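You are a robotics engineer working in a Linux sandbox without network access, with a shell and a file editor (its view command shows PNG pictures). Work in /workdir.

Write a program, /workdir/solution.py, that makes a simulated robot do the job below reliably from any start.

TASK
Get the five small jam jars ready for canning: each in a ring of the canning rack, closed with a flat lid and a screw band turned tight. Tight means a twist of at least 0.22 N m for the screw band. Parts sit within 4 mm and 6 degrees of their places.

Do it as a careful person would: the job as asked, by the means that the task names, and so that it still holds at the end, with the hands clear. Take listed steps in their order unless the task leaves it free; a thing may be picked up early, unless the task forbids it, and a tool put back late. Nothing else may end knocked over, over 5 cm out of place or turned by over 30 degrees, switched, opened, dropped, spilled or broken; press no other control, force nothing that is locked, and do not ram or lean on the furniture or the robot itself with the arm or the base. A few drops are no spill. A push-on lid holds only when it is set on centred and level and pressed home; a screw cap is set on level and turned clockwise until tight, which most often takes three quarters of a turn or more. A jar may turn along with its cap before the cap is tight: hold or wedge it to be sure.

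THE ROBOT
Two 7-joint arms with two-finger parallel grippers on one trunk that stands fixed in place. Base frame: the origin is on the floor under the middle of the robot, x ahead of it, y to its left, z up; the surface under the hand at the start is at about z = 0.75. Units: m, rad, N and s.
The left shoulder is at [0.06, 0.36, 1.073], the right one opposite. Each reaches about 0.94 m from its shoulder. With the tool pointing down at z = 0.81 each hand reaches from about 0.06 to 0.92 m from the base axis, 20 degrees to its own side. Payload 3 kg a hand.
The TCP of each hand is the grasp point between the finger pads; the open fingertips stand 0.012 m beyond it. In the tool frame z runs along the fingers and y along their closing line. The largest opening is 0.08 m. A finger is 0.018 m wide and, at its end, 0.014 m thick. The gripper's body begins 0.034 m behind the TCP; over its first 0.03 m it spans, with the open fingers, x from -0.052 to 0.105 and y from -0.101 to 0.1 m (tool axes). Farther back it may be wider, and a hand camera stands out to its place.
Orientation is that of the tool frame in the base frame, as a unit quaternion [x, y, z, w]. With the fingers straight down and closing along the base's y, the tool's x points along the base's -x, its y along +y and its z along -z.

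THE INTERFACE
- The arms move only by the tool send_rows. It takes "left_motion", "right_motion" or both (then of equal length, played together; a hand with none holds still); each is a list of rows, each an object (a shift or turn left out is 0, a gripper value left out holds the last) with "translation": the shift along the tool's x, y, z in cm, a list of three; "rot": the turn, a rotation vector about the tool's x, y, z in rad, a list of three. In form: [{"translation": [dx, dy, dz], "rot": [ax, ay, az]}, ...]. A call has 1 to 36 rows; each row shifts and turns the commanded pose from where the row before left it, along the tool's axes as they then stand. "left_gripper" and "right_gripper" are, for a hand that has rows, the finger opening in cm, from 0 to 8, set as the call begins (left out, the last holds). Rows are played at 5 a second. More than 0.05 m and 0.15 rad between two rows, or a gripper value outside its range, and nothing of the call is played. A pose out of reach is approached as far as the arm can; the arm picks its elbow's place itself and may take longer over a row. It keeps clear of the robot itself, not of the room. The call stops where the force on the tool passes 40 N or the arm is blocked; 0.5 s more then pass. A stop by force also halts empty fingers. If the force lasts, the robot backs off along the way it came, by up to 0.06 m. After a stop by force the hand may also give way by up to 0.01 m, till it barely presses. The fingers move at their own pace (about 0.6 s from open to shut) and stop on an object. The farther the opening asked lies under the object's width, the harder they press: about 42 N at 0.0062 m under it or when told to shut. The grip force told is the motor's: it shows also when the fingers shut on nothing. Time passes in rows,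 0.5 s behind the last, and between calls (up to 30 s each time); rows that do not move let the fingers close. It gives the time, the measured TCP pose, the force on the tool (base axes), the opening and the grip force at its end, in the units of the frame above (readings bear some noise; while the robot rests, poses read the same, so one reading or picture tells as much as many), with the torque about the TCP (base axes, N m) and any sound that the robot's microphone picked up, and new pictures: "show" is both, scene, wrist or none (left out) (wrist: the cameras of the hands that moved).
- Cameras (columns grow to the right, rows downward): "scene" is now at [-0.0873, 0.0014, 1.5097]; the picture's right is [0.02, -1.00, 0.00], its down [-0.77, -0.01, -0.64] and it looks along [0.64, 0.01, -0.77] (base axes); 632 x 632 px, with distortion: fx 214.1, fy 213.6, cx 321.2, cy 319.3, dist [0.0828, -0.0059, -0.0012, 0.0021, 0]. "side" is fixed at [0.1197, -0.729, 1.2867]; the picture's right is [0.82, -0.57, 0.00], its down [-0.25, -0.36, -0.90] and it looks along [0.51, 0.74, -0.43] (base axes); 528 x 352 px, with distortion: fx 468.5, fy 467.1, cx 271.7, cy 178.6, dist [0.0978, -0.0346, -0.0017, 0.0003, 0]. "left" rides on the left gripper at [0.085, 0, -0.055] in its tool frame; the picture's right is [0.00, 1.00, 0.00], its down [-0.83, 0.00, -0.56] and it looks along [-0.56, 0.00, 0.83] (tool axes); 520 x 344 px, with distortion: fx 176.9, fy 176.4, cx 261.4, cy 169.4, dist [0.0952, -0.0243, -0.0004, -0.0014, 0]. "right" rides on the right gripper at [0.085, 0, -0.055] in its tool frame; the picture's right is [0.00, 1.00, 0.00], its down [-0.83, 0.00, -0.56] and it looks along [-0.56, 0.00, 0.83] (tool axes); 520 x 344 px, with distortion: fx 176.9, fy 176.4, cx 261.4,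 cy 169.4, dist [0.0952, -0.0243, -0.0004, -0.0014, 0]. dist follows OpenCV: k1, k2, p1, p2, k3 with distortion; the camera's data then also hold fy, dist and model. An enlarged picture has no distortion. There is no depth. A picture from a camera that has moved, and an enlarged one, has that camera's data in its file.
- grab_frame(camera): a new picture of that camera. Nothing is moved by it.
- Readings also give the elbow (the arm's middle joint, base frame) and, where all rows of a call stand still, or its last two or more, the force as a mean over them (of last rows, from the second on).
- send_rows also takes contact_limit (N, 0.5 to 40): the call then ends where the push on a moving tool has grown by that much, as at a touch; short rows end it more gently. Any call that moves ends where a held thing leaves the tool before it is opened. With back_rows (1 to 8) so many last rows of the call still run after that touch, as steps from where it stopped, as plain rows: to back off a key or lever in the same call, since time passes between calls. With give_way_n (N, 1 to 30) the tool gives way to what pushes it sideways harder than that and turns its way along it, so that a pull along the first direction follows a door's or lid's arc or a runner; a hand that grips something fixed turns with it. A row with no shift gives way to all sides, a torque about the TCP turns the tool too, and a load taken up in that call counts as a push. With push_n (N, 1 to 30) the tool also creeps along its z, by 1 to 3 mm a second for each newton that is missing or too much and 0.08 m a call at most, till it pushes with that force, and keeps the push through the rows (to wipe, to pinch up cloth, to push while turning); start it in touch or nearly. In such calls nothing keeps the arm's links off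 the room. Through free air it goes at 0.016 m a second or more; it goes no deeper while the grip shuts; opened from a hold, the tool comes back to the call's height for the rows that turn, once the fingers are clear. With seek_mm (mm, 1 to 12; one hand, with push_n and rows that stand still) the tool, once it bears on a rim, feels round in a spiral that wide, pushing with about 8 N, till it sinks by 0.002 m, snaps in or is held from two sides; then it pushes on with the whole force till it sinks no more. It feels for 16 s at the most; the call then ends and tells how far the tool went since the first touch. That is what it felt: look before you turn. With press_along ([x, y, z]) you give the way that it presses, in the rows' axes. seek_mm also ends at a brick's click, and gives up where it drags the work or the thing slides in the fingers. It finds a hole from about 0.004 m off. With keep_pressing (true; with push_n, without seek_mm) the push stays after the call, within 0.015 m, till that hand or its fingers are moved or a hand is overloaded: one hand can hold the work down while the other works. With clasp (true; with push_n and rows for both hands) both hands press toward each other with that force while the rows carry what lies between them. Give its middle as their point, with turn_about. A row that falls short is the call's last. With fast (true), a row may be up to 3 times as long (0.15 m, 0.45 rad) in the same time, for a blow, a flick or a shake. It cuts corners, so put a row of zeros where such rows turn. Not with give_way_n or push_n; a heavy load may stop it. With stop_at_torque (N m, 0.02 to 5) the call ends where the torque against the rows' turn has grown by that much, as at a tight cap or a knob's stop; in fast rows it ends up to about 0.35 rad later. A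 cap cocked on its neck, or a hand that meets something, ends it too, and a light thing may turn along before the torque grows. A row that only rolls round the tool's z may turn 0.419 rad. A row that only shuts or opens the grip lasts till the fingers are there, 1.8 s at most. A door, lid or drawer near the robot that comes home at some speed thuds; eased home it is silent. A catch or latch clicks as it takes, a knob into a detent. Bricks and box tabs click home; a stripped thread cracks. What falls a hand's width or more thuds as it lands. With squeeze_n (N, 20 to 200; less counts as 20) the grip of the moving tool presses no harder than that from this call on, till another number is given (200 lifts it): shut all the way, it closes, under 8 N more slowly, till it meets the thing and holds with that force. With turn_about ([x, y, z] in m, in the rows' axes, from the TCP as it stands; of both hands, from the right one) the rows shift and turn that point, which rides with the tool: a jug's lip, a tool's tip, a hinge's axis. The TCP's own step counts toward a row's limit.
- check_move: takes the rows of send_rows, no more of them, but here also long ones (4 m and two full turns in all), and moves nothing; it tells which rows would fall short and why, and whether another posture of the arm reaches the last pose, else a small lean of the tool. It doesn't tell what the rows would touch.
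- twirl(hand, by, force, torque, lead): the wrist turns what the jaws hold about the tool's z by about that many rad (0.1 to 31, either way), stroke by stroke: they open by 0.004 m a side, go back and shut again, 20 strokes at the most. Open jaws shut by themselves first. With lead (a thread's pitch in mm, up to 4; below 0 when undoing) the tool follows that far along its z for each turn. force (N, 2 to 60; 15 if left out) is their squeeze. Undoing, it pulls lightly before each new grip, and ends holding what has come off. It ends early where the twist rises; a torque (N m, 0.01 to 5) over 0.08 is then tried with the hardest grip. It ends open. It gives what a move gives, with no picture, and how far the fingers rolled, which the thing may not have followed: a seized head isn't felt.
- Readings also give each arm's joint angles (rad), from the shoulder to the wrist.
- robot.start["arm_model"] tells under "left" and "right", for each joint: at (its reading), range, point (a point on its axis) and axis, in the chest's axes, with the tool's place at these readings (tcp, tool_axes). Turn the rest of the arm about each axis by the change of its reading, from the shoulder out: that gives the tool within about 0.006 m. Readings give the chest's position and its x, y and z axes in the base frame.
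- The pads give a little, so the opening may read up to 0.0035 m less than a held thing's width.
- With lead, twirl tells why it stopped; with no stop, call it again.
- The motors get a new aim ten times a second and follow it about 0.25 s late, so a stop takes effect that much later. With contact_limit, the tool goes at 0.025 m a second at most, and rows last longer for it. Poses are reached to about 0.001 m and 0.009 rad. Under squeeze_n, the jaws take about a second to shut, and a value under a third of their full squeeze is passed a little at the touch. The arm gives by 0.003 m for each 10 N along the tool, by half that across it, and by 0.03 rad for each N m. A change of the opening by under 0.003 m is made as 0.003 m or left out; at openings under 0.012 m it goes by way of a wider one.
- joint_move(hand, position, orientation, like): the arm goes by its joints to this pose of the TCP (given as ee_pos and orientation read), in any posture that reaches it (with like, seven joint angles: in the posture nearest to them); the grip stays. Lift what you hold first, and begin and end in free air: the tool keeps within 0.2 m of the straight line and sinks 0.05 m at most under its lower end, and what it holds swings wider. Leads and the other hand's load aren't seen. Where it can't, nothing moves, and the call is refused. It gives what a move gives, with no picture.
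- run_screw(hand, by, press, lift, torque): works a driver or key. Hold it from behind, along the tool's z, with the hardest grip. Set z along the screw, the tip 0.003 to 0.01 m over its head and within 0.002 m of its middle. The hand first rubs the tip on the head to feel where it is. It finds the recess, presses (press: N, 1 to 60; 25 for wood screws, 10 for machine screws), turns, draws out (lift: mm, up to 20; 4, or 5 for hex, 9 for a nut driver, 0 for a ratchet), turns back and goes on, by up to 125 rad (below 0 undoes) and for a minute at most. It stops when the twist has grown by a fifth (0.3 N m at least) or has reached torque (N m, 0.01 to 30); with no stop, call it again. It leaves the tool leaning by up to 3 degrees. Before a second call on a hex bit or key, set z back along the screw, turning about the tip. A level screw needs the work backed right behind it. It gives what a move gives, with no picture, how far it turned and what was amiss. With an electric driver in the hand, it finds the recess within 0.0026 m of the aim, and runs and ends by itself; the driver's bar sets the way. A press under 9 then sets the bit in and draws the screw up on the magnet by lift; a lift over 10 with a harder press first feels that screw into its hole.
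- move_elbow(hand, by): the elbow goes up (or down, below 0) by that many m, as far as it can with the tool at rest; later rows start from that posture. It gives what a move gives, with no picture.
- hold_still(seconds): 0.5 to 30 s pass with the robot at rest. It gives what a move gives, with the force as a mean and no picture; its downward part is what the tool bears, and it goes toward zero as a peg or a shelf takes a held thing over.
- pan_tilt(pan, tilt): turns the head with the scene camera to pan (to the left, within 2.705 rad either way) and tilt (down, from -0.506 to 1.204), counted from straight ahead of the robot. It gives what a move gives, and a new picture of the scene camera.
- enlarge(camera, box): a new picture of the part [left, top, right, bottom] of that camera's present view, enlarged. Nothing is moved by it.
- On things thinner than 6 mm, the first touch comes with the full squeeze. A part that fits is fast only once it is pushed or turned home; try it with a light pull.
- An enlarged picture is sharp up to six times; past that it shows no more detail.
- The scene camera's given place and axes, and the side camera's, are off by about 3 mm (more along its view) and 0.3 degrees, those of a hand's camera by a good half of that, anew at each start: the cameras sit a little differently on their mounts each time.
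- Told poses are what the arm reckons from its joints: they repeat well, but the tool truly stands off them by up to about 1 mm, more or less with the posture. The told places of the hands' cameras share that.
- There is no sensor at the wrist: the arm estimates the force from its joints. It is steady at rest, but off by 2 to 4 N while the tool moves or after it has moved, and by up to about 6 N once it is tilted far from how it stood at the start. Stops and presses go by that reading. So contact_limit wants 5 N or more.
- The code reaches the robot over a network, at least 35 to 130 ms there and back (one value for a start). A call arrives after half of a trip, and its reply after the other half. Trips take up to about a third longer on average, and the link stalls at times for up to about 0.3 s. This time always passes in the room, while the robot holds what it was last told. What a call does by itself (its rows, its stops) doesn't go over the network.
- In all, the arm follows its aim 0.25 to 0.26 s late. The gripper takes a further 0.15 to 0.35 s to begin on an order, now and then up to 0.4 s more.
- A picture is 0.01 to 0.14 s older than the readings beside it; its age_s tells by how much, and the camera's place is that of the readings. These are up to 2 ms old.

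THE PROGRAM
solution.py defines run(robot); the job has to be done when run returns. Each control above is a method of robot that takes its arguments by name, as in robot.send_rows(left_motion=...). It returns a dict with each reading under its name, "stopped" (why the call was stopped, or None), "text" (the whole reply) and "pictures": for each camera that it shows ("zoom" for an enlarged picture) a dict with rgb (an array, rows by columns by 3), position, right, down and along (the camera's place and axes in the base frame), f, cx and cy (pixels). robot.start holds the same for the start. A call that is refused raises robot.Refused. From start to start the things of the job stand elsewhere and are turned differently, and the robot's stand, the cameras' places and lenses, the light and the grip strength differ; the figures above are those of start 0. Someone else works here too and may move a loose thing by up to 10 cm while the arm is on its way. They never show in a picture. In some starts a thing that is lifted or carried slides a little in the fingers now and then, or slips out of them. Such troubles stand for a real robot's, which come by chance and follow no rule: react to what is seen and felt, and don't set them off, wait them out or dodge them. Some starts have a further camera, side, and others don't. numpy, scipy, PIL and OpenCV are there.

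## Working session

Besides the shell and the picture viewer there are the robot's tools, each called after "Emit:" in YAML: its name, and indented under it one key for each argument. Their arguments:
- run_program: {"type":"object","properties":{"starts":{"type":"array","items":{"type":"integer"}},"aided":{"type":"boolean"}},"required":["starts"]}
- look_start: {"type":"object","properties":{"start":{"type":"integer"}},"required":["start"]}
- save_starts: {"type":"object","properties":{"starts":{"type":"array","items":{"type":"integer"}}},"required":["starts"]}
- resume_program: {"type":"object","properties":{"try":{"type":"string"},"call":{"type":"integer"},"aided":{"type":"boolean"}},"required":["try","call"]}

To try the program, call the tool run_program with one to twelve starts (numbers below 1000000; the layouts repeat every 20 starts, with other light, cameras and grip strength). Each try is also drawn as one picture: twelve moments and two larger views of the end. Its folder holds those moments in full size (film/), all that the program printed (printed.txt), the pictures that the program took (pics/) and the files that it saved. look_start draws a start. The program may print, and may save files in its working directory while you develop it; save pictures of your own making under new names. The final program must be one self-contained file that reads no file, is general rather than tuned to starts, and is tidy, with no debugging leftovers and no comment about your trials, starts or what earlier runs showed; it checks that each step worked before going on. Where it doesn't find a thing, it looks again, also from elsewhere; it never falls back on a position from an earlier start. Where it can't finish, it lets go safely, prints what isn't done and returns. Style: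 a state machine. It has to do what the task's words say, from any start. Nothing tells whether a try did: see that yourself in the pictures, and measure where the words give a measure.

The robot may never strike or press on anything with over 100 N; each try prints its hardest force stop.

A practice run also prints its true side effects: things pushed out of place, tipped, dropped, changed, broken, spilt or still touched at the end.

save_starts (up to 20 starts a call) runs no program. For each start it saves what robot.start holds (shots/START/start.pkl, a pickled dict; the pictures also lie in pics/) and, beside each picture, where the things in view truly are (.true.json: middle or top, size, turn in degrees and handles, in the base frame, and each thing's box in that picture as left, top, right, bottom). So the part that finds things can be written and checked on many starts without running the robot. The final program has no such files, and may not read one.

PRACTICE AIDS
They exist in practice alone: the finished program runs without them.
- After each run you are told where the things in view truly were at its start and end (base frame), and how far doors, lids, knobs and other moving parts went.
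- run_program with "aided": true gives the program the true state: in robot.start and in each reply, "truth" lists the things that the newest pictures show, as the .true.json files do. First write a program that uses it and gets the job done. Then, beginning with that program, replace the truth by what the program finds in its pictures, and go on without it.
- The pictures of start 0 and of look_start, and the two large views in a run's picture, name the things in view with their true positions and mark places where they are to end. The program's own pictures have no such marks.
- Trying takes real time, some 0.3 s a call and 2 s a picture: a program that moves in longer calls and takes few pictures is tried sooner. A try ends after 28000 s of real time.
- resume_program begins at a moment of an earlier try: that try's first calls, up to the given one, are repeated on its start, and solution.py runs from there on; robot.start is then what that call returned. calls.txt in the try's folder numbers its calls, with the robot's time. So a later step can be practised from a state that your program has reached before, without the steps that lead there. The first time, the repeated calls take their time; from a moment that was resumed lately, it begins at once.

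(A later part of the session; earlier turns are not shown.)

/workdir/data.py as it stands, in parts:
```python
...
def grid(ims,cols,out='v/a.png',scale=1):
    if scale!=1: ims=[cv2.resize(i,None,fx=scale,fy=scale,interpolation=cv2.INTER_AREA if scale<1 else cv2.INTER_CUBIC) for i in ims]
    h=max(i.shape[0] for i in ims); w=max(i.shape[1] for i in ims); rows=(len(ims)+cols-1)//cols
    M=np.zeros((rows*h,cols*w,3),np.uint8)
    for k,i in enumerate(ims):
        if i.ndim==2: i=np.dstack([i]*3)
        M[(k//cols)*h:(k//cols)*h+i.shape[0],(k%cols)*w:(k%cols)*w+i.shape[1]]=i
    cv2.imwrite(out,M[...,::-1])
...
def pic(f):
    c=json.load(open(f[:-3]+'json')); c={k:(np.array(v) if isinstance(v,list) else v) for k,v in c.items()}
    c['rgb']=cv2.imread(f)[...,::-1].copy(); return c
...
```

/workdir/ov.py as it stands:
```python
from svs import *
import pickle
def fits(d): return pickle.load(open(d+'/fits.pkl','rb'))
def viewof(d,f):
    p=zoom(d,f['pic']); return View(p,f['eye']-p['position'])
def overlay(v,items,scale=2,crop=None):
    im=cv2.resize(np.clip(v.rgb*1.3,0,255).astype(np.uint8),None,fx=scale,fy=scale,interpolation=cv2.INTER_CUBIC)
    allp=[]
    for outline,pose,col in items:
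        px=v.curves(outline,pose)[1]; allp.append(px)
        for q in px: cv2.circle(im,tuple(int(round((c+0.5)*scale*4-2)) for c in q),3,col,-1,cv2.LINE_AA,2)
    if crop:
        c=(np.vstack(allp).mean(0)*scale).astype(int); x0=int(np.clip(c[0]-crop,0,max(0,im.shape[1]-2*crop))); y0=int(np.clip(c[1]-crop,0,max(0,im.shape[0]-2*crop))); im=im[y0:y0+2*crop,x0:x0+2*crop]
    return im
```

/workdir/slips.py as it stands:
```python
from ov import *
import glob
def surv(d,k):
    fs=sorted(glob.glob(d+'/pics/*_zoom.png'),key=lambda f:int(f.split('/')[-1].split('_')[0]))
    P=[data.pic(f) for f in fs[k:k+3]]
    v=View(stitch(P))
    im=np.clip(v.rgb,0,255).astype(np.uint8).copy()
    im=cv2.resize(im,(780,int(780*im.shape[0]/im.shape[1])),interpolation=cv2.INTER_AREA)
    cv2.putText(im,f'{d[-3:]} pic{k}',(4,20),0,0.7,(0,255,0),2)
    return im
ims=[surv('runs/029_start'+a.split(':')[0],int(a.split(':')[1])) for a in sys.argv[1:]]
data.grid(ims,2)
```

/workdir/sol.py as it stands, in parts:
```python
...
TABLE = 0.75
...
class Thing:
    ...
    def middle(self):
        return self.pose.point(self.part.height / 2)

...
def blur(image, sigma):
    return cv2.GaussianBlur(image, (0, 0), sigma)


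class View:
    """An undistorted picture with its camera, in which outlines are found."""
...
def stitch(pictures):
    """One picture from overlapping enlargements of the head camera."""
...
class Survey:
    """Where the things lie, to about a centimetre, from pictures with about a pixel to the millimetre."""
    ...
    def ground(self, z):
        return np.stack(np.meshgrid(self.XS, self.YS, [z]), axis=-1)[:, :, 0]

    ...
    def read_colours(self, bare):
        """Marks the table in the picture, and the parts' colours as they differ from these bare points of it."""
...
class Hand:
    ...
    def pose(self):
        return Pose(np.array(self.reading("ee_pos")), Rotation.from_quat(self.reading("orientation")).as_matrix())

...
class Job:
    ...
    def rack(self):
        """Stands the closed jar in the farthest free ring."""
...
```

View /workdir/v/a.png

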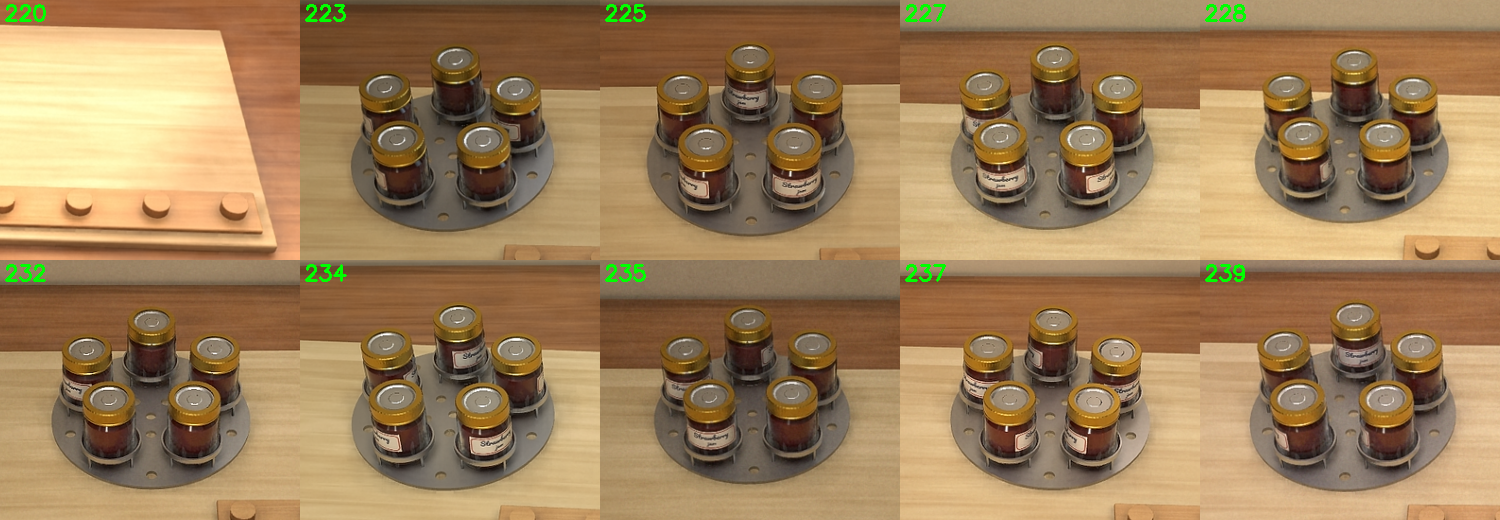

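```bash
cd /workdir; python3 slips.py 2>/dev/null; sed -i 's#runs/029_start#runs/030_start#' slips.py; python3 slips.py 220:0 220:3 220:22 220:90; cat src/c_survey.py
```

```text
# ---------------------------------------------------------------- the survey of the table

def stitch(pictures):
    """One picture from overlapping enlargements of the head camera."""
    focus, size, middle = 1000.0, (1600, 600), (800.0, 270.0)
    total = count = 0
    for picture in pictures:
        k = focus / picture["f"]
        warp = np.array([[k, 0, middle[0] - k * picture["cx"]], [0, k, middle[1] - k * picture["cy"]]])
        inside = np.pad(np.ones(np.subtract(picture["rgb"].shape[:2], 4), np.float32), 2)
        weight = blur(cv2.warpAffine(inside, warp, size), 2)[..., None] ** 4 + 1e-9
        total += weight * cv2.warpAffine(picture["rgb"].astype(np.float32), warp, size, borderMode=cv2.BORDER_REPLICATE)
        count += weight
    return dict(pictures[0], rgb=total / count, f=focus, cx=middle[0], cy=middle[1])


def ring_places(rack):
    return [at_height(rack.p + rack.R @ middle, BOARD + RACK_FLOOR) for middle in around(RING_CIRCLE)]


def any_near(p, places, distance):
    return any(norm((p - place)[:2]) < distance for place in places)


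class Survey:
    """Where the things lie, to about a centimetre, from pictures with about a pixel to the millimetre."""

    XS, YS = np.arange(0.33, 0.97, 0.003), np.arange(-0.72, 0.75, 0.003)

    def __init__(self, view, earlier=None):
        self.view = view
        self.table_ends = self.find_table_ends()
        self.read_colours(self.ground(TABLE)[abs(self.YS) < 0.35][:, self.XS < 0.48])
        self.board, self.board_half = self.find_board()
        self.rack = self.find_rack(earlier and earlier.rack)
        self.racked = self.filled_rings(self.rack)
        self.lid_stands = earlier and earlier.lid_stands
        self.things = []
        self.find_things()
        self.lid_stands = self.lid_stands or [lid.pose.p for lid in self.all(LID)]

    def add(self, view):
        """Takes in what another picture shows besides the things that are known."""
        self.view = view
        ground = self.ground(TABLE).reshape(-1, 3)
        pixels = view.project(ground)
        ground = ground[((pixels > 0) & (pixels < view.hue.shape[::-1])).all(axis=1)]
        self.read_colours(ground[None, np.argsort(-self.off_board(ground))[:3000]])
        self.find_things()

    def all(self, *parts):
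        return [thing for thing in self.things if thing.part in parts]

    def ground(self, z):
        return np.stack(np.meshgrid(self.XS, self.YS, [z]), axis=-1)[:, :, 0]

    def from_above(self, points):
        return np.log(self.view.sample(self.view.rgb, self.view.project(points)) + 6)

    def find_table_ends(self):
        """The edges that run along most of the table and, unlike the board's, through its front part too."""
        flat = self.from_above(self.ground(TABLE))
        change = cv2.dilate(norm(flat[4:] - flat[:-4]), np.ones((5, 1)))
        front = cv2.dilate(change, np.ones((11, 1)))[:, (self.XS > 0.39) & (self.XS < 0.48)]
        ends = self.YS[2:-2][np.minimum(np.percentile(change, 35, axis=1), np.median(front, axis=1)) > 0.4]
        return max(ends[ends < -0.3], default=self.YS[0]), min(ends[ends > 0.3], default=self.YS[-1])

    def read_colours(self, bare):
        """Marks the table in the picture, and the parts' colours as they differ from these bare points of it."""
        view = self.view
        hue, warmth, green = (image - np.median(view.sample(image, view.project(bare)))
                              for image in (view.hue, view.warmth, view.green))
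        self.jam, self.gold, self.steel = ramp(hue, 0.15, 0.5), ramp(-hue, 0.45, 0.85), ramp(-warmth, 0.15, 0.55)
        self.dark = np.maximum(self.jam, ramp(-green, 0.3, 0.7))
        rows, columns = np.mgrid[1:hue.shape[0]:3, 1:hue.shape[1]:3]
        x, y, _ = view.on_plane(np.dstack([columns, rows]), TABLE).transpose(2, 0, 1)
        on_table = (x > 0.28) & (x < 1.04) & (y > self.table_ends[0] - 0.01) & (y < self.table_ends[1] + 0.01)
        behind_arms = (x < 0.38) & (abs(y) > 0.4)
        self.unexplained = cv2.resize(np.float32(on_table & ~behind_arms), hue.shape[::-1], interpolation=cv2.INTER_NEAREST)

    def find_board(self):
        """The light rectangle on the table, as its pose and its half sides."""
        def sides(profile, places):
            rise = profile[4:] - profile[:-4]
            strength = np.triu(rise[:, None] - rise, 50)
            return places[2:-2][list(np.unravel_index(strength.argmax(), strength.shape))], strength.max()

        tries = []
        for angle in np.arange(-8, 8.5) * DEG:
            R = turn(angle * UP)
            points = self.ground(BOARD) @ R.T
            green = self.from_above(points)[..., 1]
            xs, sharpness = sides(np.median(green[abs(self.YS) < 0.3], axis=0), self.XS)
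            across = (self.XS > xs[0]) & (self.XS < xs[1])
            if across.any():
                on_table = self.view.sample(self.unexplained, self.view.project(points[:, across])).min(axis=1) > 0
                on_table &= np.roll(on_table, 12) & np.roll(on_table, -12)
                ys, _ = sides(np.percentile(green[on_table][:, across], 75, axis=1), self.YS[on_table])
                tries.append((sharpness, Pose(R @ [xs.mean(), ys.mean(), 0], R), np.array([np.ptp(xs), np.ptp(ys)]) / 2))
        return max(tries, key=lambda t: t[0], default=(0, Pose(np.zeros(3), EYE), np.zeros(2)))[1:]

    def off_board(self, points):
        """The distance from the board's rim, below 0 on the board."""
        d = abs((points - self.board.p) @ self.board.R)[..., :2] - self.board_half
        return norm(np.maximum(d, 0)) + np.minimum(d.max(axis=-1), 0)

    def floor(self, p):
        return BOARD if self.off_board(p) < 0 else TABLE

    def without(self, mask, base, radius, height):
        rim = np.vstack([circle(radius, z, 24, base)[:, :3] for z in (0, height)])
        pixels = np.clip(self.view.project(rim), -9999, 9999).astype(np.int32)
        return cv2.fillConvexPoly(mask, cv2.convexHull(pixels), 0)

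    def explain(self, thing):
        """Takes the thing's picture out of the further search."""
        if thing.stands:
            self.without(self.unexplained, thing.pose.p, thing.part.radius + 0.006, thing.part.height + 0.004)
        else:
            self.without(self.unexplained, thing.middle - 0.025 * UP, 0.048, 0.05)

    def blobs(self, colour, sigma, least, most=12):
        """The middles of the unexplained patches of this colour, the strongest first."""
        left = np.ones_like(colour)
        for _ in range(most):
            _, peak, _, pixel = cv2.minMaxLoc(blur(colour * left * self.unexplained, sigma))
            if peak < least:
                return
            yield np.array(pixel, float)
            cv2.circle(left, pixel, 2 * sigma, 0, -1)

    def share(self, colour, curve):
        return self.view.sample(colour, self.view.project(curve[:, :3])).mean()

    def seen_at(self, pixel, height):
        """The point that shows at this pixel, so high over the table or the board."""
        floor = self.floor(self.view.on_plane(pixel, BOARD + height))
        return self.view.on_plane(pixel, floor + height)

    def find_rack(self, known):
        """Jars hide much of the rack, so those that stand in its rings speak for a fit too."""
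        def score(rack):
            return rack.quality + 0.05 * len(self.filled_rings(rack))

        fits = []
        if known is not None:
            fits = self.view.fits(rack_plate, [Pose(at_height(known.p, BOARD), known.R)], 0.02, SWIVELLED, keep=1)
            if score(fits[0]) > 0.35:
                return fits[0]
        pixel = cv2.minMaxLoc(blur((self.steel - cv2.blur(self.steel, (351, 351))) * self.unexplained, 40))[3]
        middle = self.view.search(lambda eye: circle(RACK_RADIUS, RACK_FLOOR),
                                  Pose(self.view.on_plane(np.array(pixel), BOARD), EYE), 0.08).p
        guesses = [Pose(middle, turn(a * UP)) for a in steps(12, 2 * np.pi / JARS)]
        return max(fits + self.view.fits(rack_plate, guesses, 0.008, SWIVELLED, keep=12), key=score)

    def filled_rings(self, rack):
        return [place for place in ring_places(rack) if self.holds_closed_jar(place + (rack.p[2] - BOARD) * UP)]

    def wall_share(self, colour, jar, heights):
        wall = np.vstack([circle(JAR_RADIUS, z, 24) for z in heights])
        outward = facing(wall, self.view.eye - jar.p)
        return self.share(colour, wall[outward >= min(0.3, outward.max()), :3] + jar.p)

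    def shows_closed(self, jar):
        return (jar.quality > 0.18 and self.share(self.steel, circle(0.011, CLOSED_HEIGHT, 12, jar.p)) > 0.4
                and self.wall_share(self.gold, jar, [0.07]) > 0.2 and self.wall_share(self.dark, jar, [0.055]) > 0.4)

    def shows_lidded(self, jar):
        return (jar.quality > 0.36 and self.share(self.steel, circle(0.016, CLOSED_HEIGHT, 16, jar.p)) > 0.75
                and self.wall_share(self.dark * self.unexplained, jar, [0.008, 0.045, 0.054]) > 0.4)

    def holds_closed_jar(self, place):
        jar = self.view.locate(closed_top, [Pose(place, EYE)], 0.005, LEVEL)
        return self.shows_closed(jar) and norm(jar.p - place) < 0.011

    def find_things(self):
        for thing in [Thing(CLOSED_JAR, Pose(place, EYE)) for place in self.racked] + self.things:
            self.explain(thing)
        for thing in itertools.chain(self.closed_jars(), self.open_jars(), self.lidded_jars(),
                                     self.fallen_jars(), self.bands(), self.lids()):
            self.explain(thing)
            self.things.append(thing)
        self.view.tensors.clear()

    def closed_jars(self):
        for pixel in self.blobs(self.gold, 14, 0.12):
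            guess = Pose(self.seen_at(pixel, 0.072) - 0.072 * UP, EYE)
            jar = self.view.locate(closed_top, [guess], 0.027, LEVEL)
            if self.shows_closed(jar):
                yield Thing(CLOSED_JAR, jar)

    def open_jars(self):
        for pixel in self.blobs(self.jam, 12, 0.22):
            guesses = centred(self.seen_at(pixel, 0.055) - 0.018 * UP, JAR_HEIGHT, spun([EYE], 4))
            jar = self.view.locate(jar_mouth, guesses, 0.03, LEVEL, keep=2)
            if jar.quality > 0.33 and self.share(self.jam * self.unexplained, circle(0.012, 0.0675, 12, jar.p)) > 0.6:
                yield Thing(OPEN_JAR, jar)

    def steel_discs(self):
        """The middles of the lids in the picture, other than on the rack."""
        off_rack = self.steel * self.without(np.ones_like(self.steel), self.rack.p, RACK_RADIUS + 0.005, RING_TOP)
        for pixel in self.blobs(off_rack - cv2.blur(off_rack * self.unexplained, (121, 121)), 10, 0.25):
            guesses = [Pose(self.view.on_plane(pixel, z), EYE) for z in (LID_STAND, TABLE)]
            lid = self.view.locate(lambda eye: circle(LID_RADIUS, LID_HEIGHT), guesses, 0.015, FLAT)
            if lid.quality > 0.22:
                yield self.view.project(lid.point(LID_HEIGHT)), lid.quality

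    def lidded_jars(self):
        for pixel, quality in self.steel_discs():
            jar = Pose(self.seen_at(pixel, LIDDED_JAR.height) - LIDDED_JAR.height * UP, EYE, quality)
            if self.shows_lidded(jar):
                yield Thing(LIDDED_JAR, jar)

    def fallen_jars(self):
        rows, columns = np.indices(self.jam.shape, sparse=True)
        for pixel in self.blobs(self.jam, 12, 0.22):
            for _ in range(3):
                weight = self.jam * self.unexplained * (np.hypot(columns - pixel[0], rows - pixel[1]) < 48)
                pixel = np.array([np.sum(weight * columns), np.sum(weight * rows)]) / weight.sum()
            middle = self.seen_at(pixel, 0.035)
            if norm((middle - self.rack.p)[:2]) < RACK_RADIUS + 0.02:
                middle = self.seen_at(pixel, 0.05)
            yield Thing(OPEN_JAR, Pose(middle - JAR_HEIGHT / 2 * UP, EYE), stands=False)

    def bands(self):
        for pixel in self.blobs(self.gold, 14, 0.12):
            middle = self.seen_at(pixel, BAND_HEIGHT / 2)
            band = self.view.locate(band_top, centred(middle, BAND_HEIGHT, [EYE] + LEANS), 0.027,
                                    (0.1, 0.1, 0.001, 0.2, 0.2, 1e-6))
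            if band.quality > 0.22:
                middle = band.point(BAND_HEIGHT / 2)
                propped = self.seen_at(self.view.project(middle), BAND_HEIGHT / 2 + BAND_RADIUS * np.sin(band.tilt))
                yield Thing(BAND, band.moved(propped - middle))

    def lids(self):
        for pixel, quality in self.steel_discs():
            top = self.view.on_plane(pixel, LID_STAND + LID_HEIGHT)
            if self.lid_stands and not any_near(top, self.lid_stands, 0.015):
                top = self.view.on_plane(pixel, BOARD + LID_HEIGHT)
            yield Thing(LID, Pose(top - LID_HEIGHT * UP, EYE, quality))
```

View /workdir/v/a.png

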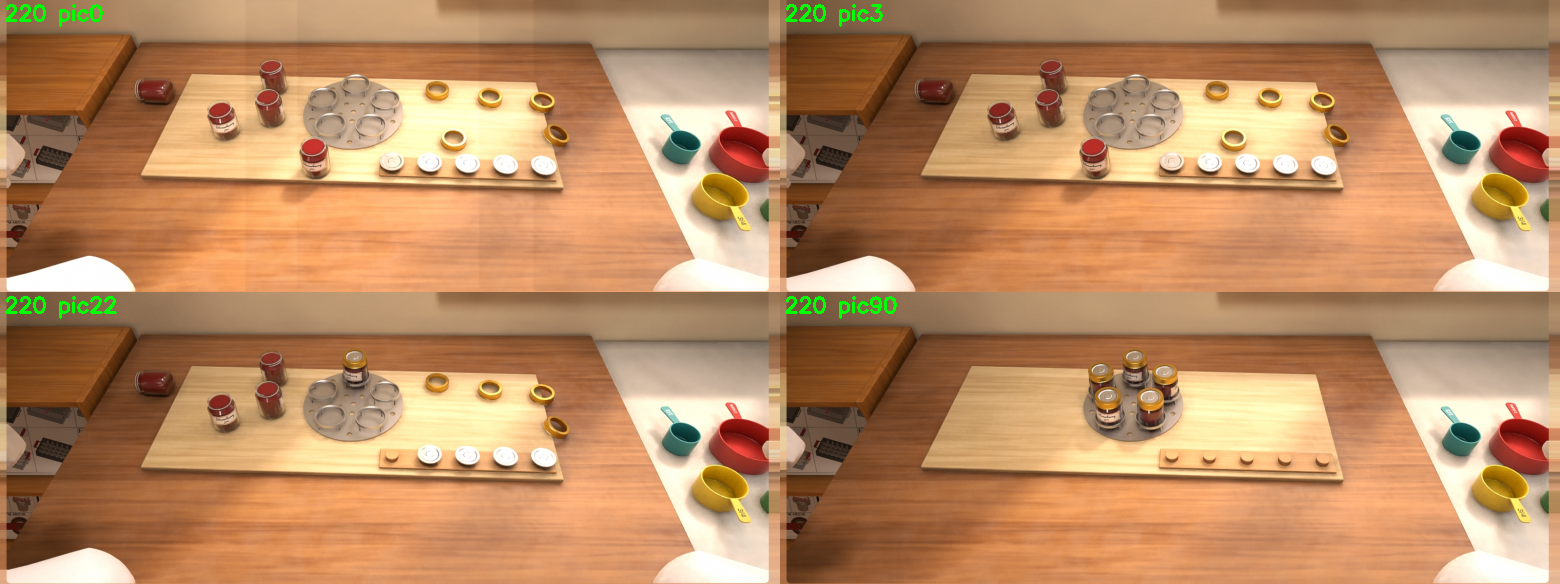

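```bash
cd /workdir; cat svs.py | head -40; cat tb5.py; cat tb2.py; cat > g1.py <<'E'
from ov import *
import glob
def surv(d,k):
    fs=sorted(glob.glob(d+'/pics/*_zoom.png'),key=lambda f:int(f.split('/')[-1].split('_')[0]))
    return View(stitch([data.pic(f) for f in fs[k:k+3]]))
ims=[]
for k in (0,3,90):
    v=surv('runs/030_start220',k); s=Survey(v)
    print(k,s.rack.p.round(3),round(s.rack.quality,2),[(t.part.name,t.middle.round(2).tolist(),round(t.pose.quality,2)) for t in s.things])
    s.read_colours(s.ground(TABLE)[abs(s.YS) < 0.35][:, s.XS < 0.48])
    m=blur((s.steel - cv2.blur(s.steel, (351, 351))) * s.unexplained, 40)
    print(cv2.minMaxLoc(m))
    ims+= [cv2.resize(np.uint8(np.clip(np.dstack([x]*3),0,1)*255),(780,292)) for x in (s.steel*s.unexplained,m/m.max())]
data.grid(ims,2)
E
python3 g1.py
```

```text
from sol import *
import data,glob,pickle,sys
def surveys(d):
    F=pickle.load(open(d+'/fits.pkl','rb')); fs=sorted(glob.glob(d+'/pics/*_zoom.png'),key=lambda f:int(f.split('/')[-1].split('_')[0]))
    for f in F:
        if f['name']=='survey': yield f['pic'],[data.pic(x) for x in fs[f['pic']-2:f['pic']+1]],f['truth']
def zoom(d,k):
    fs=sorted(glob.glob(d+'/pics/*_zoom.png'),key=lambda f:int(f.split('/')[-1].split('_')[0])); return data.pic(fs[k])
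from svs import *
S=pickle.load(open('first_surveys.pkl','rb')); ks=sorted(S)[int(sys.argv[1])::2]
for st in ks:
    s=Survey(View(S[st])); n=(len(s.all(OPEN_JAR)),len(s.all(CLOSED_JAR,LIDDED_JAR)),len(s.all(BAND)),len(s.all(LID)),len(s.racked))
    if n!=(5,0,5,5,0) or abs(s.board_half[1]-0.416)>0.012: print(st,n,s.board_half,flush=True)
print('done',len(ks))
from svs import *
S=pickle.load(open('first_surveys.pkl','rb'))
for st in sorted(S,key=lambda s:(s%20,s)):
    s=Survey.__new__(Survey); s.view=View(S[st]); s.table_ends=s.find_table_ends()
    s.read_colours(s.ground(TABLE)[abs(s.YS) < 0.35][:, s.XS < 0.48]); s.board,s.board_half=s.find_board()
    print(st%20,st,np.round(s.table_ends,3),s.board.p[:2].round(3),s.board_half.round(3),round(np.degrees(bearing(s.board.R[:,0]))))
0 [ 0.601 -0.232  0.763] 0.09 [('open jar', [0.55, 0.15, 0.8], np.float64(0.62)), ('open jar', [0.65, 0.35, 0.8], np.float64(0.55)), ('open jar', [0.69, 0.26, 0.8], np.float64(0.6)), ('open jar', [0.79, 0.27, 0.8], np.float64(0.7)), ('open jar', [0.76, 0.54, 0.78], 0.0), ('band', [0.64, -0.35, 0.77], np.float64(0.57)), ('band', [0.77, -0.11, 0.77], np.float64(0.46)), ('band', [0.75, -0.35, 0.76], np.float64(0.61)), ('band', [0.75, -0.23, 0.77], np.float64(0.51)), ('band', [0.62, -0.13, 0.77], np.float64(0.56)), ('lid', [0.55, -0.08, 0.78], np.float64(0.64)), ('lid', [0.55, -0.0, 0.78], np.float64(0.51)), ('lid', [0.74, 0.15, 0.78], np.float64(0.27))]
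(-0.29581767320632935, 0.417444109916687, (1226, 249), (1002, 273))
3 [0.713 0.084 0.76 ] 0.43 [('open jar', [0.55, 0.15, 0.8], np.float64(0.62)), ('open jar', [0.65, 0.35, 0.8], np.float64(0.56)), ('open jar', [0.69, 0.26, 0.8], np.float64(0.6)), ('open jar', [0.79, 0.27, 0.8], np.float64(0.71)), ('open jar', [0.76, 0.54, 0.78], 0.0), ('band', [0.64, -0.35, 0.77], np.float64(0.56)), ('band', [0.75, -0.35, 0.76], np.float64(0.62)), ('band', [0.78, -0.11, 0.77], np.float64(0.45)), ('band', [0.75, -0.23, 0.77], np.float64(0.53)), ('band', [0.62, -0.13, 0.77], np.float64(0.58)), ('lid', [0.54, -0.3, 0.78], np.float64(0.7)), ('lid', [0.54, -0.15, 0.78], np.float64(0.69)), ('lid', [0.55, -0.08, 0.78], np.float64(0.69)), ('lid', [0.54, -0.23, 0.78], np.float64(0.73)), ('lid', [0.55, -0.0, 0.78], np.float64(0.5))]
(-0.3143472969532013, 0.4176250100135803, (1219, 233), (734, 255))
90 [ 0.612 -0.227  0.762] 0.08 [('closed jar', [0.66, 0.13, 0.8], np.float64(0.37)), ('closed jar', [0.65, 0.04, 0.8], np.float64(0.34)), ('closed jar', [0.73, 0.01, 0.8], np.float64(0.39)), ('closed jar', [0.74, 0.15, 0.8], np.float64(0.35)), ('closed jar', [0.78, 0.08, 0.8], np.float64(0.33)), ('lid', [0.69, 0.09, 0.78], np.float64(0.22)), ('lid', [0.68, -0.0, 0.78], np.float64(0.23))]
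(-0.3060482144355774, 0.43036705255508423, (1222, 236), (988, 256))
```

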